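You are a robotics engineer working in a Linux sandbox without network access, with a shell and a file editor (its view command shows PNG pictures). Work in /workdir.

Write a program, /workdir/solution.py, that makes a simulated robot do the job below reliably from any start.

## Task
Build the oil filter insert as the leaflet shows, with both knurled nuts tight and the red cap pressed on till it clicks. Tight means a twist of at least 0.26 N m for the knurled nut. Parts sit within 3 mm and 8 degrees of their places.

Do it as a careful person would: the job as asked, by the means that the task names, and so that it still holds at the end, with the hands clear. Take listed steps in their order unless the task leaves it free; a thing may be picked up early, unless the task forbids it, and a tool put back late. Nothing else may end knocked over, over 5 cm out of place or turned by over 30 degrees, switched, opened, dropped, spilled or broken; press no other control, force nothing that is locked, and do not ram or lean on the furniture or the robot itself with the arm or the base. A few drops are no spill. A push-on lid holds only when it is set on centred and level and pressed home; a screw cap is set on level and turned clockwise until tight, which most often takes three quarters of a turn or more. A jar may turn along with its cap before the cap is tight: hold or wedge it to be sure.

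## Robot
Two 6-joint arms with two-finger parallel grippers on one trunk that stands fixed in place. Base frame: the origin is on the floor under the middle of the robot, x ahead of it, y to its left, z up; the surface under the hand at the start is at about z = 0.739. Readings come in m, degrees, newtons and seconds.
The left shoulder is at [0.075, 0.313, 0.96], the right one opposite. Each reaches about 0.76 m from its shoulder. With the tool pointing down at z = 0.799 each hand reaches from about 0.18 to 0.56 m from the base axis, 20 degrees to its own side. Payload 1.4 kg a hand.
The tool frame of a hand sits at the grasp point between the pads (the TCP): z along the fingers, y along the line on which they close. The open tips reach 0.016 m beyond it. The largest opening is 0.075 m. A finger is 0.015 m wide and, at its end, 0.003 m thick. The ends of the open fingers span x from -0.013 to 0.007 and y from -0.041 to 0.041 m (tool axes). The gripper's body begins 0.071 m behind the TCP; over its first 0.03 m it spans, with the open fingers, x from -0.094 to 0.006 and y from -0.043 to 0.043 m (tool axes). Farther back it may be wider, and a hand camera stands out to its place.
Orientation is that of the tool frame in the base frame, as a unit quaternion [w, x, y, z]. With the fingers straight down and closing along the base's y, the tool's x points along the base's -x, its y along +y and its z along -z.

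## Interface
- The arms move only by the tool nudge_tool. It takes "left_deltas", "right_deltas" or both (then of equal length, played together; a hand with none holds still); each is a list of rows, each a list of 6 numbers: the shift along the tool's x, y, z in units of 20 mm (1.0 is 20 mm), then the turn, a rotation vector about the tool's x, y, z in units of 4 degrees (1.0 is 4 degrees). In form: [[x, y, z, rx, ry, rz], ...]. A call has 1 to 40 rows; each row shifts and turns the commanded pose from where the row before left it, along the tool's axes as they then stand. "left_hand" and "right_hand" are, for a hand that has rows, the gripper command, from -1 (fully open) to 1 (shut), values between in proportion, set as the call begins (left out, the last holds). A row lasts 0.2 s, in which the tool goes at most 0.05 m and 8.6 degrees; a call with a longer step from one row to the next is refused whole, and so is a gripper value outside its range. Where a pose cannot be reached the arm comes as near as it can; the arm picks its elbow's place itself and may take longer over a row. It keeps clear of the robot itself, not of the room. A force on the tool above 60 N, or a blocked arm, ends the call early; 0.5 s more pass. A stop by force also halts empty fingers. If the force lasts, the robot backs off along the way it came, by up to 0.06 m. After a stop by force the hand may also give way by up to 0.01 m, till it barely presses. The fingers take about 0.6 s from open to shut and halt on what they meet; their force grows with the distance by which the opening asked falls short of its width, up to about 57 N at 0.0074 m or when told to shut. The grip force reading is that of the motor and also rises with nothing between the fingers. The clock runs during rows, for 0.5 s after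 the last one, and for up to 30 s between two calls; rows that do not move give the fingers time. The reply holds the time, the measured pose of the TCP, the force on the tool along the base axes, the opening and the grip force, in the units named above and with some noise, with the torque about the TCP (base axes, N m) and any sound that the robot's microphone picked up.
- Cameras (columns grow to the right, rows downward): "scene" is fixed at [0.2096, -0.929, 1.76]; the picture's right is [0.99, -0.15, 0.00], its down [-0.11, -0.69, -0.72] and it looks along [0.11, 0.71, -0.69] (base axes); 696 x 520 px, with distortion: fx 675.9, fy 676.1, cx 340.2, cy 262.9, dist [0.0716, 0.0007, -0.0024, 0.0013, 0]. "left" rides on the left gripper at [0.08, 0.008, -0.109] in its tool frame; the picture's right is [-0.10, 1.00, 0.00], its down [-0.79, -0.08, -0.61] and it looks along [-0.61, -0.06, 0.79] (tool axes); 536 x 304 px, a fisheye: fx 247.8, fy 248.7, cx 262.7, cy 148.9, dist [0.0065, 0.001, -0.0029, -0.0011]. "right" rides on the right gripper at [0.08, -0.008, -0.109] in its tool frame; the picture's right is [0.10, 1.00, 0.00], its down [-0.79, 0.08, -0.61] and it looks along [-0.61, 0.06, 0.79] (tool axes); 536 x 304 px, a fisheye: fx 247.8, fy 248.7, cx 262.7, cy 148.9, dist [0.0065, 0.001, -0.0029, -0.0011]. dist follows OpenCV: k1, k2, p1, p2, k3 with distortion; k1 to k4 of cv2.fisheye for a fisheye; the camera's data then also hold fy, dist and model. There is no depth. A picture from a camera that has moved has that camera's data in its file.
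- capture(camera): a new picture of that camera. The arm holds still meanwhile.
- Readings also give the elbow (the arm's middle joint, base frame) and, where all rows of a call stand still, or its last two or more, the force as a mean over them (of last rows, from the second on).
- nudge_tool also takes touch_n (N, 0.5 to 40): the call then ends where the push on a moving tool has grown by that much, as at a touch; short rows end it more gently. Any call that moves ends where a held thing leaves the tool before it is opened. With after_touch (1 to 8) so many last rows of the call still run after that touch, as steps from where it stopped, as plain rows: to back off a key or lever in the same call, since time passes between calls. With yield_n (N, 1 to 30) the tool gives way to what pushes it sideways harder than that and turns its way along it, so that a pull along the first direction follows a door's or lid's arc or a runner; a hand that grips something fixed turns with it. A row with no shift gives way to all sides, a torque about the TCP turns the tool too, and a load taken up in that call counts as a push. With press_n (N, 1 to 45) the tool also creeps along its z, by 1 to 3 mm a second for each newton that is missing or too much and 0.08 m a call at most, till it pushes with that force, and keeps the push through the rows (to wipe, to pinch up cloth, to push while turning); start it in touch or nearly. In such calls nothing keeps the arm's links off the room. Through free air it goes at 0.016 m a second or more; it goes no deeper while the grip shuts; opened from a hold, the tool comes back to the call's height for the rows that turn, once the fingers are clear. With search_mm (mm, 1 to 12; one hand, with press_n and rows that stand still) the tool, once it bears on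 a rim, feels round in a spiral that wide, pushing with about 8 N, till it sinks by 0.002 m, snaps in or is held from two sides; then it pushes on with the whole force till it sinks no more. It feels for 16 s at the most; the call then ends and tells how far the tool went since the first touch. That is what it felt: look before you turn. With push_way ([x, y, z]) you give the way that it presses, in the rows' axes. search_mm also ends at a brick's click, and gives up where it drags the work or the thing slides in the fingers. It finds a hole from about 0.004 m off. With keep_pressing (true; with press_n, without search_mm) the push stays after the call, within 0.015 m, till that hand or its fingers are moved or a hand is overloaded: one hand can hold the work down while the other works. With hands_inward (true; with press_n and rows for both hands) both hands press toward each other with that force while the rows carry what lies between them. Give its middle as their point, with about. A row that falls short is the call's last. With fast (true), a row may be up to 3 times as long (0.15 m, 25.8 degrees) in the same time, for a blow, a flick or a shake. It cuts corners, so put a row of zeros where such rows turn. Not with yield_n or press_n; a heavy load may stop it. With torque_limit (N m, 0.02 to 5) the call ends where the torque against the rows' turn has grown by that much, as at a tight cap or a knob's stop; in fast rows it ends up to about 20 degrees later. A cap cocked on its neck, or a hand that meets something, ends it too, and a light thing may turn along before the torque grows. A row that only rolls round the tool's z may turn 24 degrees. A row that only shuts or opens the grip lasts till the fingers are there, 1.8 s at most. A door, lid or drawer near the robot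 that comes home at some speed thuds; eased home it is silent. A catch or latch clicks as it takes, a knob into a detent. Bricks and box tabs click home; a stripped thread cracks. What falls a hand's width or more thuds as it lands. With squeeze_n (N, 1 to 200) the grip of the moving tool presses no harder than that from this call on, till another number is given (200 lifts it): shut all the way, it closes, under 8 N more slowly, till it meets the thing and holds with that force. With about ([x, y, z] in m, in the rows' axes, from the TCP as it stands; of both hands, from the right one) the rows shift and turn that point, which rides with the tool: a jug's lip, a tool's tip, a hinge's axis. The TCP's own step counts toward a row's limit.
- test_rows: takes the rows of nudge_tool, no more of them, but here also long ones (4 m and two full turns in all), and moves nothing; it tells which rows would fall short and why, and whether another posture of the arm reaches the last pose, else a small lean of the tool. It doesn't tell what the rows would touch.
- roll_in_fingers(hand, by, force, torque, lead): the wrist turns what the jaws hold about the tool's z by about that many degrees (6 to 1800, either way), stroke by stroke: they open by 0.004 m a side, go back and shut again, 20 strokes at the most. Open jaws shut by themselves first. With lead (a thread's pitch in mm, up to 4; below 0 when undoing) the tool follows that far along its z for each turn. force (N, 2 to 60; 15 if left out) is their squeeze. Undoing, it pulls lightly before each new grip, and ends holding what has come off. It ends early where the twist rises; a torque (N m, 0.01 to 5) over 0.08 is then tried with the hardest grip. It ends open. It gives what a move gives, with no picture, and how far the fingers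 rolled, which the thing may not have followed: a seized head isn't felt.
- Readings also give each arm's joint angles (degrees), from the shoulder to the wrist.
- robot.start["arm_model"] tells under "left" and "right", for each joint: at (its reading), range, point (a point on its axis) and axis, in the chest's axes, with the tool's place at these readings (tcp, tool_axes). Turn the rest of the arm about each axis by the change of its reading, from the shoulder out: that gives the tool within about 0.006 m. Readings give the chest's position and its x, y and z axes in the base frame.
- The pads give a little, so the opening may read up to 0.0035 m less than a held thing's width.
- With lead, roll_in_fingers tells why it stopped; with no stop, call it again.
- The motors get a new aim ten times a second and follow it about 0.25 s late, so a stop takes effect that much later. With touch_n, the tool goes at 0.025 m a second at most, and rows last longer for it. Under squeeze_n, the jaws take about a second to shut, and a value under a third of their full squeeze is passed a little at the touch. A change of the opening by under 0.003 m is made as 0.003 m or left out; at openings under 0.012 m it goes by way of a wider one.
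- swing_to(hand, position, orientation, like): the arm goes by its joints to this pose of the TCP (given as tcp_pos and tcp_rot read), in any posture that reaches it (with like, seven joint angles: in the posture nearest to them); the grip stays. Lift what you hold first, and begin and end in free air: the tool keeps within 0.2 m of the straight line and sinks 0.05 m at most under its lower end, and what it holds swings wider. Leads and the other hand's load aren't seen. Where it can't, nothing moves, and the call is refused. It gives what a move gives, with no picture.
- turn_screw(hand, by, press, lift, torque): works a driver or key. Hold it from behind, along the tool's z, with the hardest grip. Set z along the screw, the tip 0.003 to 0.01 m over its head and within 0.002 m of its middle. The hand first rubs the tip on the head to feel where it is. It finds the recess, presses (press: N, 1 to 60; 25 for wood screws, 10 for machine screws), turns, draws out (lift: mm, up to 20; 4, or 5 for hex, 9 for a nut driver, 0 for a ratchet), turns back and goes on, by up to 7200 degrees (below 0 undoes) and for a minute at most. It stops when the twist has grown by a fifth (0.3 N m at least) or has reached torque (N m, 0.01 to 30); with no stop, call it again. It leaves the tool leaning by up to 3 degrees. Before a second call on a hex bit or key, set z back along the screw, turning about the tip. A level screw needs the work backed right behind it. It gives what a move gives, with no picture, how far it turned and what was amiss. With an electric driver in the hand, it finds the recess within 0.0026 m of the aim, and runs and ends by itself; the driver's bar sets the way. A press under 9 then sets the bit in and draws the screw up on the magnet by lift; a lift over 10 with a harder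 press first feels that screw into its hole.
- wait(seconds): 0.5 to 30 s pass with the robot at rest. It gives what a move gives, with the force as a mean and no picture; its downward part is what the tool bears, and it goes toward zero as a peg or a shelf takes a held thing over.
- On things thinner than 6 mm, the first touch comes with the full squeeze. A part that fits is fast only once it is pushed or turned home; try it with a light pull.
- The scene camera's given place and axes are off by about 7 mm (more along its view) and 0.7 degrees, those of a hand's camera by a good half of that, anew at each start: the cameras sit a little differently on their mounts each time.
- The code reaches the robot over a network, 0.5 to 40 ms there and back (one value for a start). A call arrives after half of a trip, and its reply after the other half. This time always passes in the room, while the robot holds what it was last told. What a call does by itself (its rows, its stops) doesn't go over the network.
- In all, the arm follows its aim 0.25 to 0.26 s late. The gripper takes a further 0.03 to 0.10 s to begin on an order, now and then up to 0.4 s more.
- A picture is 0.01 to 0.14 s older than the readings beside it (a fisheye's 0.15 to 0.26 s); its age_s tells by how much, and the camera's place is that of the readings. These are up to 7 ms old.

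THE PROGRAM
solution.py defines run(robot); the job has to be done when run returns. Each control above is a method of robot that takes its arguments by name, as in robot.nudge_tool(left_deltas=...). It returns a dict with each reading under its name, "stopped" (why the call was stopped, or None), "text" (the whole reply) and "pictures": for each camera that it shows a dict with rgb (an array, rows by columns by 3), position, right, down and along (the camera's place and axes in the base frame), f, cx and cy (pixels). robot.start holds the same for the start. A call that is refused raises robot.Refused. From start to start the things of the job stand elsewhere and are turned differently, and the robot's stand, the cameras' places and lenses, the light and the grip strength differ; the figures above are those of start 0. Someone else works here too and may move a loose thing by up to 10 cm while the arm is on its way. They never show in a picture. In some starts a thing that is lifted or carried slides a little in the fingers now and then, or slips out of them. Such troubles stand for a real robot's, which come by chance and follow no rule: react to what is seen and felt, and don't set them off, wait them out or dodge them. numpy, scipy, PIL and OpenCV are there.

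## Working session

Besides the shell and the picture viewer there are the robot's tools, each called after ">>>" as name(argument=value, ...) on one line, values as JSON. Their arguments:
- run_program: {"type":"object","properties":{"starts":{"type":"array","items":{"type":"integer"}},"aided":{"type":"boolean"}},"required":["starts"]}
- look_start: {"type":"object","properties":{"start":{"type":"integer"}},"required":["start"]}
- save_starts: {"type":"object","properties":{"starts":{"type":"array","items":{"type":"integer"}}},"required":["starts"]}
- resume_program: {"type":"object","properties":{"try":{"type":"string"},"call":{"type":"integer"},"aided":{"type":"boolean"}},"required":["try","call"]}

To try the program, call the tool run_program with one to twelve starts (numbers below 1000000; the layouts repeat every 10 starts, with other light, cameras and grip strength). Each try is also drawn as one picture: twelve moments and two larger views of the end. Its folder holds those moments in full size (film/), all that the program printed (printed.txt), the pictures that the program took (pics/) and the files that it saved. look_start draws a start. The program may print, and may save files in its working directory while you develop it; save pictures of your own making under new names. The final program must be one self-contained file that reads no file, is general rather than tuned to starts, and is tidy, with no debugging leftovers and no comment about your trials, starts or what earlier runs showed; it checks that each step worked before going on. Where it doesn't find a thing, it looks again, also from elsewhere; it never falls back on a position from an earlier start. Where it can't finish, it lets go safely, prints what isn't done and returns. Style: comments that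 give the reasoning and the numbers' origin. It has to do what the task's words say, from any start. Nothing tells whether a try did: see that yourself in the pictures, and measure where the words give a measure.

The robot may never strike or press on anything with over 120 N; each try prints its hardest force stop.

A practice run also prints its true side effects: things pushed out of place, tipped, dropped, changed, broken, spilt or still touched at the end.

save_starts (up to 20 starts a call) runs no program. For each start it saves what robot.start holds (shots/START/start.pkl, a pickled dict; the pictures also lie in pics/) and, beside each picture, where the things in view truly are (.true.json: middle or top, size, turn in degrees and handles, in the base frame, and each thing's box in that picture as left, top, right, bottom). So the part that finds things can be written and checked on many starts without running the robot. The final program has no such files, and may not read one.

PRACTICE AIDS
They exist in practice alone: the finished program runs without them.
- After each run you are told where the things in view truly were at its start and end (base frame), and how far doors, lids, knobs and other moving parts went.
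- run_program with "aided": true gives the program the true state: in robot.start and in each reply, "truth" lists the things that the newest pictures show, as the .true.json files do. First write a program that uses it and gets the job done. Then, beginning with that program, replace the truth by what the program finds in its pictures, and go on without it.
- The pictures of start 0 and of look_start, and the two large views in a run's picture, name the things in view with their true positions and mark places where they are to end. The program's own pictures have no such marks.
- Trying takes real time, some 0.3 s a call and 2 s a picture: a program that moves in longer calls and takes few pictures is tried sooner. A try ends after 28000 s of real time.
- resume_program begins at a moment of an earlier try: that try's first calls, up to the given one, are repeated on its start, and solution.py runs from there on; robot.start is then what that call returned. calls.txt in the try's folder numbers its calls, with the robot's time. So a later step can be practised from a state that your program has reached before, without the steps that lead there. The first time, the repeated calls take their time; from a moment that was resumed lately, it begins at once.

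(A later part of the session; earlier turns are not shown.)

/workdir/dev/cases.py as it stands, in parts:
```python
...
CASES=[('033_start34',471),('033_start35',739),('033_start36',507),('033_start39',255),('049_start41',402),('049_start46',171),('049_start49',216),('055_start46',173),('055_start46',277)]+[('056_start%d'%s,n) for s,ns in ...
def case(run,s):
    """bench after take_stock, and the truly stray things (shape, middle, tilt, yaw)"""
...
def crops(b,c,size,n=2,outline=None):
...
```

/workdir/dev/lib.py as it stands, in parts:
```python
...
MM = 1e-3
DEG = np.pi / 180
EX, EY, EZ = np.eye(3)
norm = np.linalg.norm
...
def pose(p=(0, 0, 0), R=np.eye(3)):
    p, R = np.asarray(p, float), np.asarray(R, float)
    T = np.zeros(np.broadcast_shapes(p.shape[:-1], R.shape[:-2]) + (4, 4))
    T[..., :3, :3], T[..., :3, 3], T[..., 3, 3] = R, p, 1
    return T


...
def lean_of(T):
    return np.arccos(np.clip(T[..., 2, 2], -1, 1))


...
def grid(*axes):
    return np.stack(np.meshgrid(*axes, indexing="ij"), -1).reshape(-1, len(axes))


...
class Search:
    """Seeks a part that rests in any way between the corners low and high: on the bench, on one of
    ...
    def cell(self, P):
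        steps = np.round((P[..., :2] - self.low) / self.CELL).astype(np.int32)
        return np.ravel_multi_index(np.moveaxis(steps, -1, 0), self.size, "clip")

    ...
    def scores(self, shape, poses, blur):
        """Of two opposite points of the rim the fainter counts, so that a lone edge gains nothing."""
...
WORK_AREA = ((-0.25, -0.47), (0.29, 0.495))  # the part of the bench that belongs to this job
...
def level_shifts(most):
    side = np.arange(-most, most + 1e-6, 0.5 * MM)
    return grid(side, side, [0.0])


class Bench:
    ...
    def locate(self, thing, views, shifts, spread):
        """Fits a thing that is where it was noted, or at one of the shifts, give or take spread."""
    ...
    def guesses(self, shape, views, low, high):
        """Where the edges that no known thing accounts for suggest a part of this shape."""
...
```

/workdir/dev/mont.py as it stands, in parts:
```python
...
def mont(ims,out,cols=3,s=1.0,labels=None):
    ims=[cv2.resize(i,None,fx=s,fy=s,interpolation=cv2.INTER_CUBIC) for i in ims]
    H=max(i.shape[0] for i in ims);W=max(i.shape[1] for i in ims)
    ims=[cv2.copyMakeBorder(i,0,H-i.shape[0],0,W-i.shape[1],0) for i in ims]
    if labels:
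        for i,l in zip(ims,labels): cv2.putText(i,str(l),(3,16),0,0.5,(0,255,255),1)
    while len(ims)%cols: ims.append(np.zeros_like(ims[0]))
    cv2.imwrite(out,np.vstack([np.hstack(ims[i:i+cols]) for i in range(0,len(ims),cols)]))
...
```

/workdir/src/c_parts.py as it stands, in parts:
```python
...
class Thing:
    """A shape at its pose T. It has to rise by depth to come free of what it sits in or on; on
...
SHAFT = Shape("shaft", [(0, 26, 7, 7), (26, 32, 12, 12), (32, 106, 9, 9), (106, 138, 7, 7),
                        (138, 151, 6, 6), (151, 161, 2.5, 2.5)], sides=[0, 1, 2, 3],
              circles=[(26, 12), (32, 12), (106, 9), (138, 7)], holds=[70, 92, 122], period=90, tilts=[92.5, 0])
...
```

```bash
cd /workdir; cat src/f_arm.py src/c_parts.py
```

```text
# ---------------------------------------------------------------- one arm

class Arm:
    """Moves one arm in the world. Postures q are joint readings, with the right arm's signs."""
    ROW_SHIFT, ROW_TURN = 28 * MM, 6 * DEG  # well inside a row's limits of 50 mm and 8.6 degrees
    # Friction lets a motor trail its aim by up to SLACK, and its gears let the link trail the
    # motor by up to LASH. Both were measured by moving the joints to and fro.
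    SLACK = np.array([0.12, 0.3, 0.2, 0.17, 0.17, 0.15]) * DEG
    LASH = np.array([0.115, 0, 0, 0, 0.07, 0.04]) * DEG
    STIFFNESS = np.array([80, 80, 80, 10, 10, 10])  # N m per radian, from torque against deflection
    REST = 3  # still rows at the end of a move; with fewer the arm is still swinging when read

    def __init__(self, robot, name, world):
        self.robot, self.name, self.side = robot, name, 1 if name == "left" else -1
        self.foot = np.array(robot.start["chest position"]) + [0.06, 0.3 * self.side, 0]
        self.lash, self.opening = np.zeros(6), OPEN
        self.load = 0.0  # the upward force on the held thing, or with the fingertips, that the aim allows for
        self.heard = ""
        self.read(robot.start)
        self.forget_aim()
        self.first_picture = robot.start["pictures"][name]
        mount = inv(self.read_pose) @ given_pose(self.first_picture)
        self.model = ArmModel(pose(self.foot - world), mount)
        self.held, self.grip = None, None  # the thing in the fingers, and its pose in the tool's frame

    def read(self, reply):
        """Takes in a reply. Joint angles and tool pose are both rounded, so they are merged."""
        self.reply = reply
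        self.width = reply[self.name + "_width"]
        self.heard += reply.get("heard") or ""
        w, *xyz = reply[self.name + "_tcp_rot"]
        self.read_pose = pose(reply[self.name + "_tcp_pos"], Rotation.from_quat([*xyz, w]).as_matrix())
        q = np.delete(reply[self.name + "_joint angles"], 2) * DEG
        if self.side > 0:
            q = q * [-1, 1, 1, 1, -1, -1] + [0, 0, 0, 0, np.pi, 0]
        T, points, axes = chain(q)
        J = motion_per_joint(points, axes, T[:3, 3])
        rounding = np.diag(np.r_[[0.1 * MM] * 3, [0.04 * DEG] * 3] ** 2) / (0.035 * DEG) ** 2
        self.motors = q + J.T @ np.linalg.solve(J @ J.T + rounding, offset(self.read_pose, shifted(T, self.foot)))

    @property
    def q(self):
        return self.motors - self.lash

    @property
    def lead(self):
        return self.slack + self.lash

    @property
    def tool(self):
        return self.model.tool(self.q)

    @property
    def carried(self):
        return self.tool @ self.grip

    def send(self, postures, opening=None, **options):
        """One row for each posture. Tells whether a torque limit ended the move."""
        if opening is not None:
            self.opening = opening
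            options[self.name + "_hand"] = float(np.clip(1 - 2 * opening / OPEN, -1, 1))
        for first in range(0, len(postures), 40):
            part = np.vstack([self.aim, postures[first:first + 40]])
            T = chain(part)[0]
            steps = inv(T[:-1]) @ T[1:]
            rows = np.c_[steps[:, :3, 3] / (20 * MM), rot_log(steps[:, :3, :3]) / (4 * DEG)]
            options[self.name + "_deltas"] = rows.round(5).tolist()
            before = self.motors
            try:
                self.read(self.robot.nudge_tool(**options))
            except self.robot.Refused as refusal:
                raise Trouble(f"the {self.name} arm refused a move: {refusal}") from refusal
            self.take_up(part, before)
            stopped = self.reply["stopped"]
            if stopped:
                self.forget_aim()
            self.check_hold()
            if stopped and "torque_limit" not in options:
                raise Trouble(f"the {self.name} arm was {stopped}")
            if stopped:
                return True
        return False

    def check_hold(self):
        if self.held and self.width < 6 * MM:
            name, self.held, self.load = self.held.shape.name, None, 0.0
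            raise Trouble(f"the {name} slipped out of the fingers")

    def take_up(self, aims, before):
        """Keeps track of slack and lash along a path of aims, which moved the motors from before."""
        path = []
        for aim in aims[1:]:
            self.aim, self.slack = aim, np.clip(self.slack + aim - self.aim, -self.SLACK, self.SLACK)
            path.append(aim - self.slack)
        for step in np.diff([before, *(path - path[-1] + self.motors)], axis=0):
            self.lash = np.clip(self.lash + step, -self.LASH, self.LASH)

    def forget_aim(self):
        """After a stop, the robot aims at where the arm is."""
        self.aim, (self.slack, self.droop) = self.motors, np.zeros((2, 6))
        self.load = max(self.load, 0.0)

    def strain(self, q):
        """How far the soft joints give way to the load at the posture q."""
        T, points, axes = self.model.links(q)
        at = point(T @ self.grip, self.held.shape.height / 2 * EZ) if self.held else point(T, FINGERTIP)
        return motion_per_joint(points, axes, at)[2] * self.load / self.STIFFNESS

    @property
    def meant(self):
        """The posture that the aim stands for; droop is by how much the arm misses it."""
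        return self.aim - self.lead - self.strain(self.q)

    @property
    def target(self):
        """Where the tool would be if nothing but the load acted on it."""
        return self.model.tool(self.meant - self.droop)

    def bear(self, load, step=1.0):
        """Takes up a load by step newtons a row, without moving. A load below 0 presses down."""
        rows, unloaded = int(abs(load - self.load) / step) + 2, self.aim - self.strain(self.q)
        self.load = load
        ramp = list(np.linspace(self.aim, unloaded + self.strain(self.q), rows))
        return self.send(ramp[1:] + ramp[-1:] * self.REST)

    def push(self, force):
        """Presses down with that force for a moment. Kept up, more than 30 N count as a blocked arm."""
        load, unloaded = self.load, self.aim - self.strain(self.q)
        self.load = -force
        peak, self.load = unloaded + self.strain(self.q), load
        self.send(self.rows_to(self.aim, peak) + [peak] + self.rows_to(peak, self.aim) + [self.aim] * self.REST)

    def rest(self, rows=1, **options):
        return self.send([self.aim] * rows, **options)

    def rows_to(self, a, b):
        """Postures from a to b that start and end gently."""
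        T = chain(np.linspace(a, b, 9))[0]
        steps = inv(T[:-1]) @ T[1:]
        count = 8 * max(norm(steps[:, :3, 3], axis=1).max() / self.ROW_SHIFT,
                        norm(rot_log(steps[:, :3, :3]), axis=1).max() / self.ROW_TURN)
        speed = np.r_[0.3, 0.7, np.ones(int(count)), 0.7, 0.3]
        return list(a + np.outer(np.cumsum(speed) / speed.sum(), b - a))

    def follow(self, corners, **options):
        """Goes through free air by way of these postures."""
        corners = [self.aim, *(q + self.strain(q) for q in corners)]
        rows = [q for a, b in zip(corners, corners[1:]) for q in self.rows_to(a, b)]
        self.send(rows + rows[-1:] * self.REST, **options)
        if abs(self.q - self.meant).max() > 4 * DEG:
            self.forget_aim()
            raise Trouble(f"the {self.name} arm fell short")
        # The robot's own aim is not told, and rounding lets this copy of it drift.
        self.aim = self.aim + (0.1 if self.held else 0.4) * (self.q - self.meant)
        self.droop = self.meant - self.q

    def line(self, T, start, step):
        """Poses along the straight line from the pose start to T."""
        d = offset(T, start)
        count = int(max(norm(d[:3]) / step, norm(d[3:]) / self.ROW_TURN) + 0.999) or 1
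        return [moved(start, d * k / count) for k in range(1, count + 1)]

    def trace(self, poses, **options):
        """Takes the tool through the poses, one a row, with the aim leading by the dead band."""
        q, room = self.model.joints(np.array([self.target, *poses]))
        if room[1:].min() < min(room[0], 0) - 1 * DEG:
            raise Trouble(f"the {self.name} arm does not reach there")
        rows, lead, most = [], self.lead, self.SLACK + self.LASH
        for posture, step in zip(q[1:], np.diff(q, axis=0)):
            lead = np.clip(lead + 8 * step, -most, most)
            rows.append(self.meant + posture - q[0] + lead + self.strain(posture))
        return self.send(rows + rows[-1:] * self.REST, **options)

    def glide(self, T, step=8 * MM, **options):
        """Goes along a straight line to T, by at most step a row."""
        return self.trace(self.line(T, self.target, step), **options)

    def approach(self, T, legs, back=None):
        """Glides to T through free air. Every call ends half a millimetre off at random, so the
        droop is averaged over stops at these distances (mm) before T; going back would add slack."""
        back = unit(self.target[:3, 3] - T[:3, 3]) if back is None else back
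        for count, left in enumerate((*legs, 0)):
            self.glide(shifted(T, back * left * MM))
            self.droop = self.droop + (self.meant - self.q - self.droop) / (1.4 + 0.5 * count)

    def view(self, picture):
        return View(picture, self.model.camera(self.q), hand_blockers(self.width, self.model.mount))

    def look(self):
        """A new picture. It is a quarter of a second old, so the arm first stands that long."""
        self.read(self.robot.wait(seconds=0.5))
        self.check_hold()
        return self.view(self.robot.capture(camera=self.name)["pictures"][self.name])

    def balls(self, q, width, loaded=True):
        """The hand, the arm's links and the held thing as balls in the world, for each posture."""
        T, points, _ = self.model.links(q)
        own = hand_balls(width)
        if self.held and loaded:
            load = self.held.shape.balls
            own = np.vstack([own, np.c_[apply(self.grip, load[:, :3]), load[:, 3]]])
        centres = np.concatenate([apply(T, own[:, :3]), LINK_BALLS @ points[..., 1:5, :]], -2)
        return centres, np.r_[own[:, 3], [45 * MM] * len(LINK_BALLS)]


# Balls on the links, as blends of shoulder, elbow, wrist and the hand's hub.
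LINK_BALLS = np.vstack([np.linspace([0.4, 0.6, 0, 0], [0, 1, 0, 0], 2),
                        np.linspace([0, 0.8, 0.2, 0], [0, 0, 1, 0], 5), [0, 0, 0.5, 0.5]])


# ---------------------------------------------------------------- the kit
# For clearance, what stands on the bench is a set of posts: upright boxes with rounded corners,
# as rows of x, y, yaw, half length, half width, rounding radius and top.

def post(centre, radius, top, half=(0, 0), yaw=0.0):
    return np.array([[centre[0], centre[1], yaw, *half, radius, top]])


def ball_row(a, b, radius, count):
    return np.c_[np.linspace(a, b, count), np.full(count, radius)]


class Shape:
    """A part that is round about its z axis, measured in mm from its lowest point.

    sections are (from z, to z, radius there, radius here), circles are (z, radius) of the rims and
    colour borders that show, bores are (z, radius) of dark holes; more is any further outline.
    face is the height of the edges by which it is searched for, holds are the heights at which
    the fingers may take it, with their tips above floor, period is the turn after which it looks
    and fits the same, tilts are the angles of its axis at which it can rest on a flat top, and
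    warm are the sections of brass, bronze or red plastic.
    """

    def __init__(self, name, sections, circles=(), bores=(), more=(), sides=None,
                 face=0, holds=(), floor=0, period=0, tilts=(0,), warm=(), paint=None, close_up=None):
        self.name, self.face, self.holds, self.period = name, face * MM, np.array(holds) * MM, period * DEG
        self.sections, self.floor, self.paint = np.array(sections, float) * MM, floor * MM, paint
        self.sides = self.sections if sides is None else self.sections[list(sides)]
        self.height, self.radius = self.sections[:, 1].max(), self.sections[:, 2:].max()
        edges = [circle_edge(r * MM, z * MM) for z, r in circles]
        edges += [circle_edge(r * MM, z * MM, brighter=1) for z, r in bores]
        self.edges = np.vstack(edges + list(more) + [np.zeros((0, 10))])
        self.close_up = self.edges if close_up is None else np.vstack(close_up)
        self.balls = np.vstack([self.section_balls(*section) for section in self.sections])
        self.rests = [self.resting(tilt * DEG) for tilt in tilts]
        self.rim = self.rim_points(warm)

    def rim_points(self, warm):
        """Opposite pairs of points on the silhouette: z, radius, angle from its side toward its top
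        end, and 1 where the part is warmer in colour than the bench, or -1."""
        rows, slim = [], self.height > 4 * self.radius
        for k, (low, high, r0, r1) in enumerate(self.sections):
            count, warmth = int((high - low) / min(18 * MM, self.height / 3) + 0.75), 1 if k in warm else -1
            rows += [(low + t * (high - low), r0 + t * (r1 - r0), angle, warmth)
                     for t in (np.arange(count) + 0.5) / count for angle in (0, np.pi)]
        foot, head = self.sections[[0, -1] if slim else [self.sections[:, 2].argmax()] * 2]
        for angle in np.linspace(0, np.pi, 3 if slim else 5 + int(self.radius / (13 * MM)))[1:-1]:
            rows += [(foot[0], foot[2], angle - np.pi, warmth), (head[1], head[3], angle, warmth)]
        return np.array(rows)

    def resting(self, tilt):
        """The pose with that tilt in which the middle is over the origin and the lowest point at 0."""
        lowest = (self.sections[:, :2] * np.cos(tilt) - self.sections[:, 2:] * np.sin(tilt)).min()
        return pose([-self.height / 2 * np.sin(tilt), 0, -lowest], turn(1, tilt))

    @staticmethod
    def section_balls(low, high, *radii):
        radius, half = max(radii), (high - low) / 2
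        if half >= radius:
            return ball_row((low + radius) * EZ, (high - radius) * EZ, radius, int(2 * half / radius))
        half = max(half, 3 * MM)
        centres = np.vstack([ring(r, int(r / (2 * MM)) + 3, low + half)
                             for r in np.arange(radius - half, 0, -16 * MM)] + [(low + half) * EZ])
        return np.c_[centres, np.full(len(centres), half)]

    def width_at(self, z):
        """What the pads, 8 mm to either side of z, close on."""
        low, high = self.sections[:, :2].T
        return 2 * self.sections[(low < z + 8 * MM) & (high > z - 8 * MM), 2:].max()

    def columns(self, T, grow=0.0):
        low, high, radius = self.sections[:, 0], self.sections[:, 1], self.sections[:, 2:]
        radius = radius.max(1) if grow >= 0 else radius.min(1)
        return np.c_[T[:3, 3] + np.outer(low - grow, T[:3, 2]), np.tile(T[:3, 2], (len(low), 1)),
                     high - low + 2 * grow, radius + grow]

    def posts(self, T):
        axis, rows = T[:3, 2], []
        level = norm(axis[:2])
        for low, high, *radii in self.sections:
            middle, half = point(T, (low + high) / 2 * EZ), (high - low) / 2
            top = middle[2] + half * abs(axis[2]) + max(radii) * level
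            # Seen from above, a leaning cylinder is a box whose corners are the rounder the steeper it is.
            corner = max(radii) * abs(axis[2])
            rows.append(post(middle, corner, top, (half * level, max(radii) - corner),
                             np.arctan2(axis[1], axis[0])))
        return np.vstack(rows)

    def outline(self, view, T, others=()):
        """The edges that show in the view with the thing at T among other columns."""
        eye = point(inv(T), view.eye)
        far, bearing = np.hypot(eye[0], eye[1]) + 1e-9, np.arctan2(eye[1], eye[0])
        edges = [self.close_up if norm(eye) < 0.27 else self.edges]
        for low, high, r0, r1 in self.sides:
            grazing = (r0 + (eye[2] - low) * (r1 - r0) / (high - low)) / far
            for side in (-1, 1) if abs(grazing) < 0.9 else ():
                out = turn(2, bearing + side * np.arccos(grazing))[:, 0]
                edges.append(line_edge(out * r0 + EZ * low, out * r1 + EZ * high, out))
        outline = carried(T, np.vstack(edges))
        hiding = np.vstack([self.columns(T, -0.15 * MM), np.reshape(others, (-1, 8))])
        return outline[view.sees(outline[:, :3], hiding)]

    def tint(self, views, T, others=()):
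        """About 1 where the views show the shape's paint, if it has any, with the thing at T."""
        if self.paint is None:
            return 1.0
        spots, hue = apply(T, self.paint[0]), self.paint[1]
        light = np.vstack([sample(v.light, v.pixels(spots))[v.sees(spots, others)] for v in views] + [np.ones(3)])
        return np.median(np.log(light + DARKNESS) @ hue)


class Block(Shape):
    """A rack: a box on the bench, with its half sides and its top in mm."""

    def __init__(self, name, half, top, period):
        self.half = np.array(half) * MM
        super().__init__(name, [(0, top, min(half), min(half))], more=[box_edge(self.half, top * MM)],
                         sides=[], face=top, period=period)

    def posts(self, T):
        return post(T[:3, 3], 0, self.height, self.half, yaw_of(T))


class Thing:
    """A shape at its pose T. It has to rise by depth to come free of what it sits in or on; on
    the way down, the close fit begins at the height mouth."""

    def __init__(self, shape, T, depth=0.0, mouth=None):
        self.shape, self.T, self.depth, self.mouth = shape, T, depth, depth if mouth is None else mouth

    @property
    def place(self):
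        return self.T[:3, 3]

    @property
    def middle(self):
        return point(self.T, self.shape.height / 2 * EZ)


def gear_teeth():
    """24 teeth between the radii of 23 and 27 mm; the first is 4.5 degrees from the square's axis."""
    angles = (15 * np.arange(24)[:, None] + 4.5 + [-4.7, -1.7, 1.7, 4.7]).ravel() * DEG
    corners = turn(2, angles)[:, :, 0] * np.tile([23, 27, 27, 23], 24)[:, None] * MM + 14 * MM * EZ
    along = unit(np.roll(corners, -1, 0) - corners)
    return np.c_[(np.roll(corners, -1, 0) + corners) / 2, along, np.cross(along, EZ), np.zeros(96)]


def square_edges(levels):
    """The edges of each face of a square post, given as (z, half side) in mm."""
    edges = []
    for (low, a), (high, b) in zip(levels, levels[1:]):
        corners = np.array([[a, -a, low], [a, a, low], [b, b, high], [b, -b, high]]) * MM
        out = unit(np.array([high - low, 0, a - b]))
        edges += [line_edge(corners[k - 1], corners[k], out, 0, 0.7 * MM) for k in range(3)]
    return np.vstack([carried(upright(0 * EZ, yaw * DEG), np.vstack(edges)) for yaw in range(0, 360, 90)])


# Weights for the logarithms of red, green and blue light. They give 1 for a pale red cap and for
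# the plate's yellow rings, and about 0 for grey steel; wood and brass give about 0 with RED, too.
RED, YELLOW = np.array([1, -1.6, 0.6]) / 1.3, np.array([0.5, 0.5, -1]) / 1.1
DISC_TOP, PLATE_TOP, CAP_LEVEL = 40 * MM, 146 * MM, 178 * MM
PITCH_RADIUS = 60 * MM
STATIONS = ring(PITCH_RADIUS, 10, phase=np.pi / 2)[:, :2]
ROD_PLACES, SOCKETS = STATIONS[[0, 5]], STATIONS[[1, 2, 3, 4, 6, 7, 8, 9]]
BASE = Shape("base", [(8, 40, 78, 78)], circles=[(40, 78)], bores=[(40, 12.5)], sides=[],
             more=[circle_edge(8.5 * MM, DISC_TOP, s, 1) for s in SOCKETS])
BASE_FOOT = Block("base", (90, 90), 8, 90)
ROD = Shape("rod", [(0, 116, 4, 4), (116, 122, 4, 2)], circles=[(122, 2)])
RACK = Block("candle rack", (52.7, 52.7), 24, 90)
HOLDER = Block("shaft holder", (26, 84), 32, 180)
BUSH = Shape("bush", [(0, 2, 10, 12), (2, 17, 12, 12), (17, 29, 18, 17.6)], sides=[1, 2],
             circles=[(2, 12), (17, 18), (29, 17.6)], bores=[(29, 8.4)], face=29, holds=[23], floor=17,
             tilts=[0, 180, 90, 68], warm=[0, 1, 2])
SHAFT = Shape("shaft", [(0, 26, 7, 7), (26, 32, 12, 12), (32, 106, 9, 9), (106, 138, 7, 7),
                        (138, 151, 6, 6), (151, 161, 2.5, 2.5)], sides=[0, 1, 2, 3],
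              circles=[(26, 12), (32, 12), (106, 9), (138, 7)], holds=[70, 92, 122], period=90, tilts=[92.5, 0])
SQUARE = square_edges([(1, 5), (12, 5), (15, 2.5)])  # the shaft's, from the level of the gear's foot
CANDLE = Shape("candle", [(0, 16, 8, 8), (16, 24, 11, 11), (24, 108, 10.5, 10.5), (108, 116, 11, 11),
                          (116, 119, 7, 7), (119, 127, 7, 3)],
               circles=[(16, 11), (24, 11), (108, 11), (116, 11), (116, 7), (127, 3)], holds=[78, 98, 112],
               tilts=[90, 0], warm=[1, 3])
TUBE = Shape("tube", [(0, 100, 8, 8)], circles=[(0, 8), (100, 8)], bores=[(100, 5.2)],
             holds=[50, 70, 83, 94], tilts=[90, 0])
PLATE = Shape("top plate", [(0, 6, 75, 75), (6, 22, 17.5, 17.5)], circles=[(6, 75), (22, 17.5)],
              bores=[(22, 7.6)], sides=[1], face=6, holds=[15], floor=6, period=180,
              more=[circle_edge(7.6 * MM, 6 * MM, s) for s in SOCKETS]
              + [circle_edge(r * MM, 6 * MM, s) for s in ROD_PLACES for r in (4.6, 9.3)],
              paint=(np.vstack([ring(7 * MM, 6, 6 * MM) + [*s, 0] for s in ROD_PLACES]), YELLOW))
NUT = Shape("nut", [(0, 4, 10, 10), (4, 16, 12.8, 12.8)], circles=[(0, 10), (4, 12.8), (16, 12.8)],
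            bores=[(16, 4.2)], sides=[1], face=16, holds=[9], tilts=[0, 180, 90], warm=[0, 1])
GEAR_HOLE = box_edge((5.7 * MM, 5.7 * MM), 14 * MM, 1, 0.8 * MM)
GEAR = Shape("gear", [(0, 14, 27, 27)], circles=[(14, 24)], sides=[], face=14, holds=[8], period=90,
             more=[GEAR_HOLE], close_up=[GEAR_HOLE, gear_teeth()])
CAP = Shape("cap", [(0, 13, 9, 9), (13, 15, 9, 7)], circles=[(0, 9), (13, 9)], sides=[0], face=13, holds=[8],
            paint=(ring(5 * MM, 8, 15 * MM), RED), tilts=[0, 180, 90], warm=[0, 1])
STOWAGE = {  # what each rack holds: shape, where its foot is, and how deep it sits, in mm
    RACK: [(CANDLE, (x, y, 8), 16) for x in (-28, 28) for y in (-28, 28)],
    HOLDER: [(SHAFT, (0, 0, 6), 26), (TUBE, (0, -58, 32), 23), (TUBE, (0, 58, 32), 23)]}
WEIGHTS = {BUSH: 1.2, SHAFT: 2.4, CANDLE: 0.8, TUBE: 0.9, PLATE: 3.0, NUT: 0.5, GEAR: 1.9, CAP: 0.0}  # newtons
STEPS = [  # the leaflet's: shape, places (the far candles first), and foot, depth and mouth in mm
    (BUSH, [(0, 0)], 23, 17, 17), (SHAFT, [(0, 0)], 26, 26, 26),
    (CANDLE, SOCKETS[np.argsort(-SOCKETS[:, 0])], 24, 16, 16), (TUBE, ROD_PLACES, 40, 122, 122),
    (PLATE, [(0, 0)], 140, 47, 35), (NUT, ROD_PLACES, 152.3, 9.7, 9.7),
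    (GEAR, [(0, 0)], 162.5, 24.5, 12), (CAP, [(0, 0)], CAP_LEVEL / MM, 9, 9)]
KIT = {RACK: 2, HOLDER: 1, **{shape: len(places) for shape, places, *_ in STEPS}}
```

```bash
cd /workdir; cp -r src tmp/src_ctx12; cat dev/cases.py dev/t79.py; cat dev/ed.py
```

```text
from sv import *
lib.note=lib.say=lambda *a,**k:0
NAMES=dict(shaft=SHAFT,bush=BUSH,candle=CANDLE,tube=TUBE,nut=NUT,cap=CAP,wheel=GEAR,plate=PLATE)
CASES=[('033_start34',471),('033_start35',739),('033_start36',507),('033_start39',255),('049_start41',402),('049_start46',171),('049_start49',216),('055_start46',173),('055_start46',277)]+[('056_start%d'%s,n) for s,ns in {50:(279,626),52:(202,508,1164),53:(173,272,508,1002),54:(1059,),55:(173,390),56:(173,),57:(173,276),58:(173,667),59:(852,)}.items() for n in ns]
def case(run,s):
    """bench after take_stock, and the truly stray things (shape, middle, tilt, yaw)"""
    import glob
    s=min((int(f.split('/st')[-1][:-4]) for f in glob.glob('../runs/%s/st*.pkl'%run)),key=lambda n:abs(n-s))
    f='../tmp/case_%s_%d.pkl'%(run,s)
    if os.path.exists(f):
        b=Job.__new__(Job);b.__dict__,odd=ck.load(f,vars(lib));return b,odd
    b=bench(0,Job,'../runs/%s/st%d.pkl'%(run,s));log=pickle.load(open('../runs/%s/log.pkl'%run,'rb'));b.tried=[]
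    F=[a.foot for a in b.arms];A,B=(a.model.stand[:3,3] for a in b.arms)
    W=upright((A+B)/2,np.arctan2(*(A-B)[[1,0]])-np.pi/2)@pose(-(F[0]+F[1])/2)
    b.take_stock(b.to_do()[0].shape)
    tr={(t['name'].split()[-1],tuple(t['centre']),t.get('yaw'),t.get('tilt') or 0) for n,k,a,r in log if s-45<=n<=s for t in r.get('truth') or [] if t['name'].split()[-1] in NAMES and t['centre'][2]>.6 and 'clamping' not in t['name'] and 'cooler' not in t['name']}
    tr=[(NAMES[n],point(W,c),tilt,yaw) for n,c,yaw,tilt in sorted(tr)]
    d=lambda x:min([t.middle-x[1] for t in b.things if t.shape is x[0]]+[EZ],key=norm)
    off=np.median([d(x) for x in tr if norm(d(x))<.012],0)
    odd=[]
    for x in tr:
        if b.lacking(x[0])>0 and norm(d(x)-off)>.006 and abs(x[1][1])<.6 and not any(o[0] is x[0] and norm(o[1]-x[1]-off)<.01 for o in odd): odd.append((x[0],x[1]+off,*x[2:]))
    ck.dump((b.__dict__,odd),f,vars(lib));return b,odd
def crops(b,c,size,n=2,outline=None):
    cols=b.columns();V=sorted(b.views,key=lambda v:norm(v.eye-c)-v.sees(c[None]+5*MM*EZ,cols)[0]-v.framed(v.pixels(c),25))[:n];ims=[]
    for v in V:
        u=v.pixels(c);s=200/(size*v.focus[0]/norm(v.eye-c));A=np.array([[s,0,100-u[0]*s],[0,s,100-u[1]*s]])
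        im=cv2.warpAffine(((v.picture['rgb'][...,::-1]/255.)**.8*255).astype(np.uint8),A,(200,200),flags=cv2.INTER_CUBIC)
        if outline:
            for p in v.pixels(outline(v)[:,:3])@A[:,:2].T+A[:,2]: cv2.circle(im,tuple((p*8).round().astype(int).tolist()),4,(0,255,0),-1,cv2.LINE_AA,3)
        ims.append(im[::-1,::-1].copy())
    return ims
if __name__=='__main__':
    ims=[];L=[]
    for k,(run,s) in enumerate(CASES):
        b,odd=case(run,s);print(k,run[-2:],s,[(x[0].name,(x[1]*1e3).round().astype(int).tolist(),x[2]) for x in odd])
        for x in odd: ims+=crops(b,x[1],1.3*max(x[0].height,2*x[0].radius)+.05);L+=['%d %s'%(k,x[0].name),'']
    mont(ims,'../tmp/m.png',10,labels=L)
from cases import *
import sys
old=Search.poses
def poses(S,shape,rng): P=old(S,shape,rng);global SCORE;SCORE=S.scores(shape,P,.5);return P
Search.poses=poses
for k in map(int,sys.argv[1:]):
    b,odd=case(*CASES[k])
    for shape in {x[0] for x in odd}:
        C=[x for x in odd if x[0] is shape]
        t0=time.time();G=b.guesses(shape,b.views,*WORK_AREA);keep=[]
        for i,g in enumerate(G):
            if all(norm(g.middle-G[j].middle)>.03 for j in keep): keep.append(i)
        print(k,shape.name,*[x[2] for x in C],'|',*['%.2f@%.0f/%.0f'%(SCORE[i],min(norm(G[i].middle-x[1]) for x in C)*1e3,lean_of(G[i].T)/DEG) for i in keep[:4]],'%.0fs'%(time.time()-t0),flush=True)
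import resource;print(resource.getrusage(0).ru_maxrss/1e3)
def sub(f,a,b,n=1):
    f='/workdir/'+f;s=open(f).read();assert s.count(a)>=1,(f,a);assert n!=1 or s.count(a)==1,(f,a);open(f,'w').write(s.replace(a,b))
def between(f,a,b,new):
    f='/workdir/'+f;s=open(f).read();i=s.index(a);j=s.index(b,i) if b else len(s);open(f,'w').write(s[:i]+new+s[j:])
```

```bash
cd /workdir; cat src/b_vision.py
```

```text
# ---------------------------------------------------------------- pictures

def sample(image, uv):
    """Bilinear reading of an image at any array of pixel positions."""
    flat = uv.reshape(-1, 2).astype(np.float32)
    rows = np.zeros((-(-max(len(flat), 1) // 512) * 512, 2), np.float32)
    rows[:len(flat)] = flat
    out = cv2.remap(image, rows.reshape(-1, 512, 2), None, cv2.INTER_LINEAR,
                    borderMode=cv2.BORDER_REPLICATE)
    return out.reshape((-1,) + image.shape[2:])[:len(flat)].reshape(uv.shape[:-1] + image.shape[2:])


def given_pose(picture):
    U, _, V = np.linalg.svd(np.array([picture["right"], picture["down"], picture["along"]]).T)
    return pose(picture["position"], U @ V)


class View:
    """A picture with its camera's pose T, and the convex pieces of the hand that block it."""

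    def __init__(self, picture, T, blockers=()):
        self.picture, self.T, self.blockers = picture, T, blockers
        self.focus = np.array([picture["f"], picture["fy"]])
        self.middle = np.array([picture["cx"], picture["cy"]])
        self.dist = np.array(picture["dist"])
        self.size = np.array(picture["rgb"].shape[1::-1])
        self.novel = None  # in a search: 0 for the pixels on the edges of what is known, else 1

    @property
    @functools.lru_cache(6)
    def light(self):
        """Blur spreads light, not grey values: only in linear light does an edge stay in place."""
        return cv2.LUT(np.asarray(self.picture["rgb"], np.uint8), np.float32(np.linspace(0, 1, 256) ** 2.2))

    @property
    def eye(self):
        return self.T[:3, 3]

    def pixels(self, P):
        """Where points show, by the fisheye model of OpenCV."""
        X = (P - self.eye) @ self.T[:3, :3]
        r = np.hypot(X[..., 0], X[..., 1]) + 1e-12
        t = np.arctan2(r, X[..., 2])
        s, k = np.minimum(t * t, 2.0), self.dist
        xy = X[..., :2] * (t * (1 + s * (k[0] + s * (k[1] + s * (k[2] + s * k[3])))) / r)[..., None]
        return xy * self.focus + self.middle

    def pixel_rates(self, P):
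        """Pixels of the points, and how they move per metre (n x 2 x 3)."""
        uv = self.pixels(P)
        return uv, np.stack([(self.pixels(P + 1e-5 * e) - uv) * 1e5 for e in np.eye(3)], -1)

    def framed(self, uv, border=2.0):
        inside = ((uv > border) & (uv < self.size - 1 - border)).all(-1)
        return inside & (norm(uv - self.size / 2, axis=-1) < self.size[0] / 2 - border)  # black corners

    @functools.lru_cache(6)
    def slopes(self):
        """Relative change of each colour per pixel, across and down."""
        soft = cv2.GaussianBlur(self.light, (0, 0), 0.8)
        level = cv2.GaussianBlur(self.light, (0, 0), 1.5) + DARKNESS
        return [cv2.Sobel(soft, -1, *d, scale=1 / 8) / level for d in ((1, 0), (0, 1))]

    def sees(self, P, columns=()):
        """Which points are in the picture and not behind the hand or one of the columns."""
        seen = self.framed(self.pixels(P))
        P = P[seen]
        way = self.eye - P
        free = ~pierces(P, way, np.reshape(columns, (-1, 8))).any(1)
        for planes in self.blockers:
            planes = planes @ inv(self.T)
            start, rate = planes[:, :3] @ P.T + planes[:, 3:], planes[:, :3] @ way.T
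            cut = -start / np.where(abs(rate) < 1e-9, 1e-9, rate)
            enter = np.where(rate <= -1e-9, cut, 0).max(0, initial=0)
            free &= enter >= np.where(rate > -1e-9, cut, 1).min(0, initial=1)
        seen[seen] = free
        return seen


DARKNESS = 0.012  # linear light below which a picture is mostly grain


def pierces(P, way, columns):
    """Whether the stretch from P to P + way runs through each column (foot, axis, height, radius)."""
    foot, axis, height, radius = columns[:, :3], columns[:, 3:6], columns[:, 6], columns[:, 7]
    z, dz = P @ axis.T - (foot * axis).sum(1), way @ axis.T
    dz = np.where(abs(dz) < 1e-9, 1e-9, dz)
    a = (way * way).sum(1, keepdims=True) - dz * dz + 1e-12
    b = (P * way).sum(1, keepdims=True) - way @ foot.T - z * dz
    square = b * b - a * (cdist(P, foot, "sqeuclidean") - z * z - radius ** 2)
    root = np.sqrt(np.maximum(square, 0))
    enter = np.maximum(np.maximum((-b - root) / a, np.minimum(-z / dz, (height - z) / dz)), 0)
    leave = np.minimum(np.minimum((-b + root) / a, np.maximum(-z / dz, (height - z) / dz)), 1)
    return (square > 0) & (enter < leave)


# An outline is an array with a row for each point on an edge: its place (3), the edge's
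# direction (3), the direction out of the thing (3), and whether it is brighter outside (1),
# darker (-1) or may be either (0).

def circle_edge(radius, z, centre=(0, 0), brighter=0, pitch=2 * MM):
    out = ring(1.0, int(np.clip(2 * np.pi * radius / pitch, 12, 90)))
    return np.c_[out * radius + [*centre, z], np.cross(EZ, out), out, np.full(len(out), brighter)]


def line_edge(a, b, out, brighter=0, pitch=2.5 * MM):
    a, b = np.asarray(a, float), np.asarray(b, float)
    count = int(np.clip(norm(b - a) / pitch, 2, 30))
    t = (np.arange(count)[:, None] + 0.5) / count
    return np.c_[a + t * (b - a), np.tile(np.r_[unit(b - a), out, brighter], (count, 1))]


def box_edge(half, z, brighter=0, pitch=2.5 * MM):
    corners = np.array([[1, 1, 0], [-1, 1, 0], [-1, -1, 0], [1, -1, 0], [1, 1, 0]]) * [*half, 0] + z * EZ
    return np.vstack([line_edge(a, b, np.cross(unit(b - a), EZ), brighter, pitch)
                      for a, b in zip(corners, corners[1:])])


def carried(T, outline):
    R = T[:3, :3].T
    return np.c_[apply(T, outline[:, :3]), outline[:, 3:6] @ R, outline[:, 6:9] @ R, outline[:, 9]]


def carry_columns(T, columns):
    return np.c_[apply(T, columns[:, :3]), columns[:, 3:6] @ T[:3, :3].T, columns[:, 6:]]


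def across(view, outline):
    """Pixels of an outline, its outward normals in the picture, and the pixels' rates."""
    uv, rates = view.pixel_rates(outline[:, :3])
    along = unit((rates @ outline[:, 3:6, None])[..., 0])
    normal = np.c_[-along[:, 1], along[:, 0]]
    outward = ((rates @ outline[:, 6:9, None])[..., 0] * normal).sum(1)
    return uv, normal * np.where(outward < 0, -1, 1)[:, None], rates


def find_edges(view, outline, window):
    """How many pixels outside of each outline point the picture's edge lies, how surely (0 to 1),
    and how many pixels the point moves that way per metre."""
    uv, normal, rates = across(view, outline)
    steps = np.arange(-window - 3, window + 3.01, 0.5)
    line = uv[:, None] + normal[:, None] * steps[:, None]
    beside = (normal[:, ::-1] * [1, -1])[:, None] * 0.8
    profile = sample(view.light, np.array([line - beside, line, line + beside])).mean(0)
    level = profile.mean(1, keepdims=True)
    level = (level + level.mean(2, keepdims=True)) / 2 + DARKNESS
    slope = 2 * gaussian_filter1d(profile / level, 1.5, axis=1, order=1)
    size = np.sqrt((slope ** 2).mean(2))
    peak = (size[:, 1:-1] > size[:, :-2]) & (size[:, 1:-1] >= size[:, 2:])
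    peak &= (slope.mean(2)[:, 1:-1] * outline[:, 9:] >= 0) & (abs(steps[1:-1]) <= window)
    # A step of a tenth in brightness gives 0.04 a pixel, which is just above grain and wood figure.
    sure = size[:, 1:-1] ** 2 / (size[:, 1:-1] ** 2 + 0.05 ** 2) * peak
    best = (sure * size[:, 1:-1] ** 0.5 * np.exp(-(steps[1:-1] / window) ** 2)).argmax(1)
    row = np.arange(len(uv))
    a, b, c = (size[row, best + k] for k in range(3))
    found = steps[best + 1] + 0.25 * np.clip((a - c) / np.minimum(a - 2 * b + c, -1e-9), -2, 2)
    return found, sure[row, best], (normal[:, :, None] * rates).sum(1)


def edge_strength(view, uv, normal, brighter):
    """0 to 1: how clear an edge with this normal the picture has at each pixel position."""
    gx, gy = (sample(s, uv) for s in view.slopes())
    nx, ny = normal[..., :1].astype(np.float32), normal[..., 1:].astype(np.float32)
    slope, cross = gx * nx + gy * ny, gy * nx - gx * ny
    size = np.maximum((slope ** 2 - 2 * cross ** 2).mean(-1), 0)
    return size / (size + 0.07 ** 2) * (slope.mean(-1) * brighter >= 0) * view.framed(uv)


def best_pose(views, outline_of, T, poses):
    """The one of the poses, all near T, at which the outline meets the most edges, and their share."""
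    total, count = np.zeros(len(poses)), 0
    for view in views:
        outline = outline_of(view, T)
        outline = outline[::len(outline) // 120 + 1]
        if len(outline):
            _, normal, _ = across(view, outline)
            uv = view.pixels(apply(poses @ inv(T), outline[:, :3]))
            total += edge_strength(view, uv, normal, outline[:, 9]).sum(1)
            count += len(outline)
    return poses[total.argmax()] if count else T, total.max() / max(count, 1)


class Fit:
    """Lays an outline on the edges in the views, starting at the pose start.

    outline_of(view, T) gives the visible outline; prior is the inverse covariance (6 x 6) of the
    pose about expected. Afterwards T is the pose, support the share of the outline that has an
    edge within a pixel, and H and g are the normal equations of the pictures alone at T.
    """
    PIXEL = 0.45  # neighbouring points err together, so this is about twice their scatter

    def __init__(self, views, outline_of, expected, prior, start=None, windows=(5, 3, 2, 1.5, 1.5)):
        self.T = expected if start is None else start
        self.H, self.g, self.support, self.count = np.zeros((6, 6)), np.zeros(6), 0.0, 0
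        for window in windows:
            rows = []
            for view in views:
                outline = outline_of(view, self.T)
                if len(outline):
                    found, sure, rate = find_edges(view, outline, window)
                    rows.append(np.c_[found, sure, rate, np.cross(outline[:, :3] - self.T[:3, 3], rate)])
            if not rows:
                return
            rows = np.vstack(rows)
            found, sure, J = rows[:, 0], rows[:, 1], rows[:, 2:]
            pull, step = prior @ offset(expected, self.T), np.zeros(6)
            for scale in np.linspace(0.8, 0.4, 5) * window:
                weight = sure / (1 + ((found - J @ step) / scale) ** 2) ** 2 / self.PIXEL ** 2
                self.H = J.T @ (J * weight[:, None])
                step = np.linalg.solve(self.H + prior, J.T @ (weight * found) + pull)
            self.T = moved(self.T, step)
            left = found - J @ step
            self.g = J.T @ (weight * left)
            self.count, self.support = len(left), float((sure * (abs(left) < 1)).mean())


def belief(shift, tilt, R=np.eye(3)):
    """Inverse covariance of a pose from its spreads along and about the axes R."""
    P = np.zeros((6, 6))
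    P[:3, :3] = R / np.broadcast_to(shift, 3) ** 2 @ R.T
    P[3:, 3:] = R / np.broadcast_to(tilt, 3) ** 2 @ R.T
    return P


class Chart:
    """The views laid flat on the level plane at height z and averaged.

    Only what lies at that height falls on the same spot in all of them. An edge is kept as a
    complex number with twice its normal's angle, so that it adds up whichever side is brighter.
    """
    STEP, BLOCK = 1.25 * MM, 4  # a pixel covers 1.4 mm of the bench from 0.35 m

    def __init__(self, views, low, high, z, columns=()):
        axes = [np.arange(a, b, self.STEP * self.BLOCK) for a, b in zip(low, high)]
        self.corner = np.array(low) - self.STEP * (self.BLOCK - 1) / 2
        spots = grid(*axes, [z])
        fine = lambda a: cv2.resize(a.reshape(*map(len, axes), -1).astype(np.float32), None,
                                    fx=self.BLOCK, fy=self.BLOCK)
        self.edges, self.colour, total = 0j, 0.0, 0.5  # a spot that only one view shows counts for less
        for view in views:
            way = view.eye - spots
            weight = fine(view.sees(spots, columns) * np.clip(way[:, 2] * 0.4 ** 3 / norm(way, axis=1) ** 4, 0, 2))
            flat = np.log(cv2.GaussianBlur(sample(view.light, fine(view.pixels(spots))), (0, 0), 0.6) + DARKNESS)
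            slope = (cv2.Scharr(flat, -1, 0, 1) + 1j * cv2.Scharr(flat, -1, 1, 0)) / 32
            edge = (slope * slope).mean(2)
            self.edges += weight * edge / (abs(edge) + 0.08 ** 2)
            self.colour += weight[..., None] * flat
            total += weight
        self.edges /= total
        self.colour /= total[..., None]

    def mean_at(self, field, points, weights=1.0):
        """For each cell, the weighted mean of a field at these points about it."""
        cells = np.round(points[:, :2] / self.STEP).astype(int)
        reach = abs(cells).max()
        stencil = np.zeros((2 * reach + 1, 2 * reach + 1), np.float32)
        np.add.at(stencil, tuple(reach + cells.T), weights / len(cells))
        return cv2.filter2D(np.float32(field), -1, stencil, borderType=cv2.BORDER_CONSTANT)

    def edges_met(self, outline):
        normals = (outline[:, 6] + 1j * outline[:, 7]) ** 2
        return self.mean_at(self.edges.real, outline, normals.real) + self.mean_at(self.edges.imag, outline, normals.imag)

    def painted(self, spots, hue):
        return self.mean_at(np.clip(self.colour @ hue, 0, 1), spots)

    def peaks(self, score_of, yaws, count, apart):
        """The upright poses that score best; score_of(T) scores all cells for the turn T."""
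        best, best_yaw = np.zeros((2, *self.edges.shape))
        for yaw in yaws:
            score = score_of(upright((0, 0, 0), yaw))
            best_yaw[score > best] = yaw
            best = np.maximum(best, score)
        cells = np.argwhere(best == maximum_filter(best, 2 * int(apart / self.STEP) + 1))
        cells = cells[np.argsort(-best[tuple(cells.T)])[:count]]
        return [upright([*(self.corner + cell * self.STEP), 0], best_yaw[tuple(cell)]) for cell in cells]
```

```bash
cd /workdir/dev; (time python3 t79.py 11 14 15 22 23 17 25) 2>&1 | tail -16; cat > t80.py <<'E'
from cases import *
import sys
ims=[];L=[]
for k in map(int,sys.argv[1:]):
    b,odd=case(*CASES[k])
    for x in odd:
        ims+=crops(b,x[1],1.3*max(x[0].height,2*x[0].radius)+.05,5);L+=['%d %s'%(k,x[0].name)]+['']*4
        print(k,x[0].name,(x[1]*1e3).round(),x[2])
mont(ims,'../tmp/m.png',5,labels=L)
E
python3 t80.py 11 23 17
```

```text
11 shaft 0 | 0.41@544/119 0.34@513/92 0.27@286/92 0.27@125/92 5s
14 bush 76 | 0.60@11/14 0.36@487/68 4s
15 shaft 0 | 0.65@5/0 0.42@354/140 0.38@736/64 0.31@328/92 5s
22 bush 90 | 0.77@3/90 0.63@592/90 4s
23 shaft 0 | 0.29@708/92 0.35@187/139 0.33@334/135 0.27@525/92 5s
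17 gear 138 | 0.36@484/47 0.31@386/38 0.30@454/24 0.29@341/18 4s
25 shaft 29 | 0.31@411/89 0.37@436/119 0.25@162/92 0.24@144/92 5s
25 bush 25 | 0.42@511/68 0.47@495/77 0.41@510/82 0.27@449/90 4s
303.46

real	0m36.878s
user	0m32.451s
sys	0m4.452s
11 shaft [-46.  56. 120.] 0
23 shaft [  2. 276.  80.] 0
17 gear [-15. -40. 170.] 138
```

View /workdir/tmp/m.png

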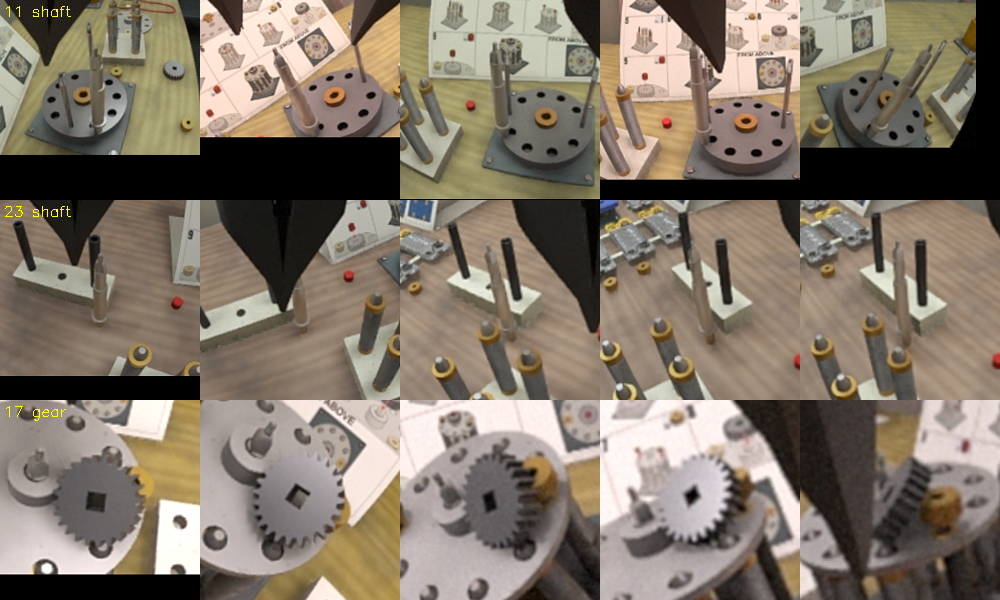

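```bash
cd /workdir/dev; cat > t81.py <<'E'
from cases import *
import sys
def poses(S,shape,rng): global SS;SS=S;return []
Search.poses=poses
for k in map(int,sys.argv[1:]):
    b,odd=case(*CASES[k])
    for x in odd:
        shape=x[0];b.guesses(shape,b.views,*WORK_AREA)
        P=pose(x[1]-shape.height/2*EZ+grid(*[np.arange(-6,7)*MM]*2,[0]))
        print(k,[round(float(SS.scores(shape,P,bl).max()),2) for bl in (2.5,1.5,.8,.5)],'odds rank',(SS.odds>SS.odds[SS.cell(x[1])]).mean().round(2),'expected n',round(90000*SS.odds[SS.cell(x[1])]/SS.odds.sum(),1),'ground',SS.ground[SS.cell(x[1])],'seen',SS.seen[:,SS.cell(x[1])].sum())
        T=P[SS.scores(shape,P,.5).argmax()]
        print('  locate',b.locate(Thing(shape,T),b.views,level_shifts(3*MM),MM).support)
E
python3 t81.py 11 15 23
```

```text
11 [0.1, 0.13, 0.16, 0.17] odds rank 0.09 expected n 11.1 ground 0.04 seen 11
  locate 0.7702383319354696
15 [0.47, 0.56, 0.62, 0.63] odds rank 0.02 expected n 21.8 ground 0.0 seen 3
  locate 0.7973026666132843
23 [0.0, 0.02, 0.05, 0.07] odds rank 0.0 expected n 32.5 ground 0.0 seen 4
  locate 0.7468784399330616
```

```bash
cd /workdir/dev; cat > t82.py <<'E'
from cases import *
import sys
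old=Search.poses
def poses(S,shape,rng): P=old(S,shape,rng);global SCORE;SCORE=S.scores(shape,P,.5);return P
Search.poses=poses
W=float(sys.argv[1]);SHAFT.rim[:,3]=W
for k in range(len(CASES)):
    b,odd=case(*CASES[k])
    for shape in {x[0] for x in odd}&{SHAFT}:
        C=[x for x in odd if x[0] is shape]
        t0=time.time();G=b.guesses(shape,b.views,*WORK_AREA);keep=[]
        for i,g in enumerate(G):
            if all(norm(g.middle-G[j].middle)>.03 for j in keep): keep.append(i)
        print(k,shape.name,*[x[2] for x in C],'|',*['%.2f@%.0f/%.0f'%(SCORE[i],min(norm(G[i].middle-x[1]) for x in C)*1e3,lean_of(G[i].T)/DEG) for i in keep[:4]],flush=True)
E
python3 t82.py 0 > ../tmp/a.txt & python3 t82.py -1 > ../tmp/b.txt; wait; cat ../tmp/a.txt; echo; cat ../tmp/b.txt
```

```text
0 shaft 92 | 0.34@2/92 0.26@807/92 0.25@789/92 0.22@566/92
1 shaft 92 | 0.30@24/92 0.30@8/92 0.29@226/92 0.26@254/75
3 shaft 92 | 0.33@5/92 0.32@32/92 0.26@30/92 0.25@333/92
8 shaft 92 | 0.26@402/92 0.24@350/92 0.23@459/92 0.27@428/110
11 shaft 0 | 0.24@505/92 0.24@2/0 0.22@510/92 0.21@273/92
15 shaft 0 | 0.29@329/92 0.31@365/127 0.25@412/92 0.25@5/0
23 shaft 0 | 0.33@306/44 0.27@353/92 0.27@270/92 0.25@439/92
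25 shaft 29 | 0.23@162/92 0.23@176/92 0.20@425/95 0.20@212/92

0 shaft 92 | 0.52@2/92 0.39@31/92 0.34@58/107 0.32@30/92
1 shaft 92 | 0.60@4/92 0.52@34/92 0.45@227/92 0.45@32/92
3 shaft 92 | 0.46@7/92 0.46@30/92 0.39@42/92 0.36@65/92
8 shaft 92 | 0.37@3/92 0.38@714/64 0.28@398/92 0.32@300/133
11 shaft 0 | 0.41@544/119 0.34@513/92 0.27@286/92 0.27@125/92
15 shaft 0 | 0.65@5/0 0.42@354/140 0.38@736/64 0.31@328/92
23 shaft 0 | 0.29@708/92 0.35@187/139 0.33@334/135 0.27@525/92
25 shaft 29 | 0.31@411/89 0.37@436/119 0.25@162/92 0.24@144/92
```

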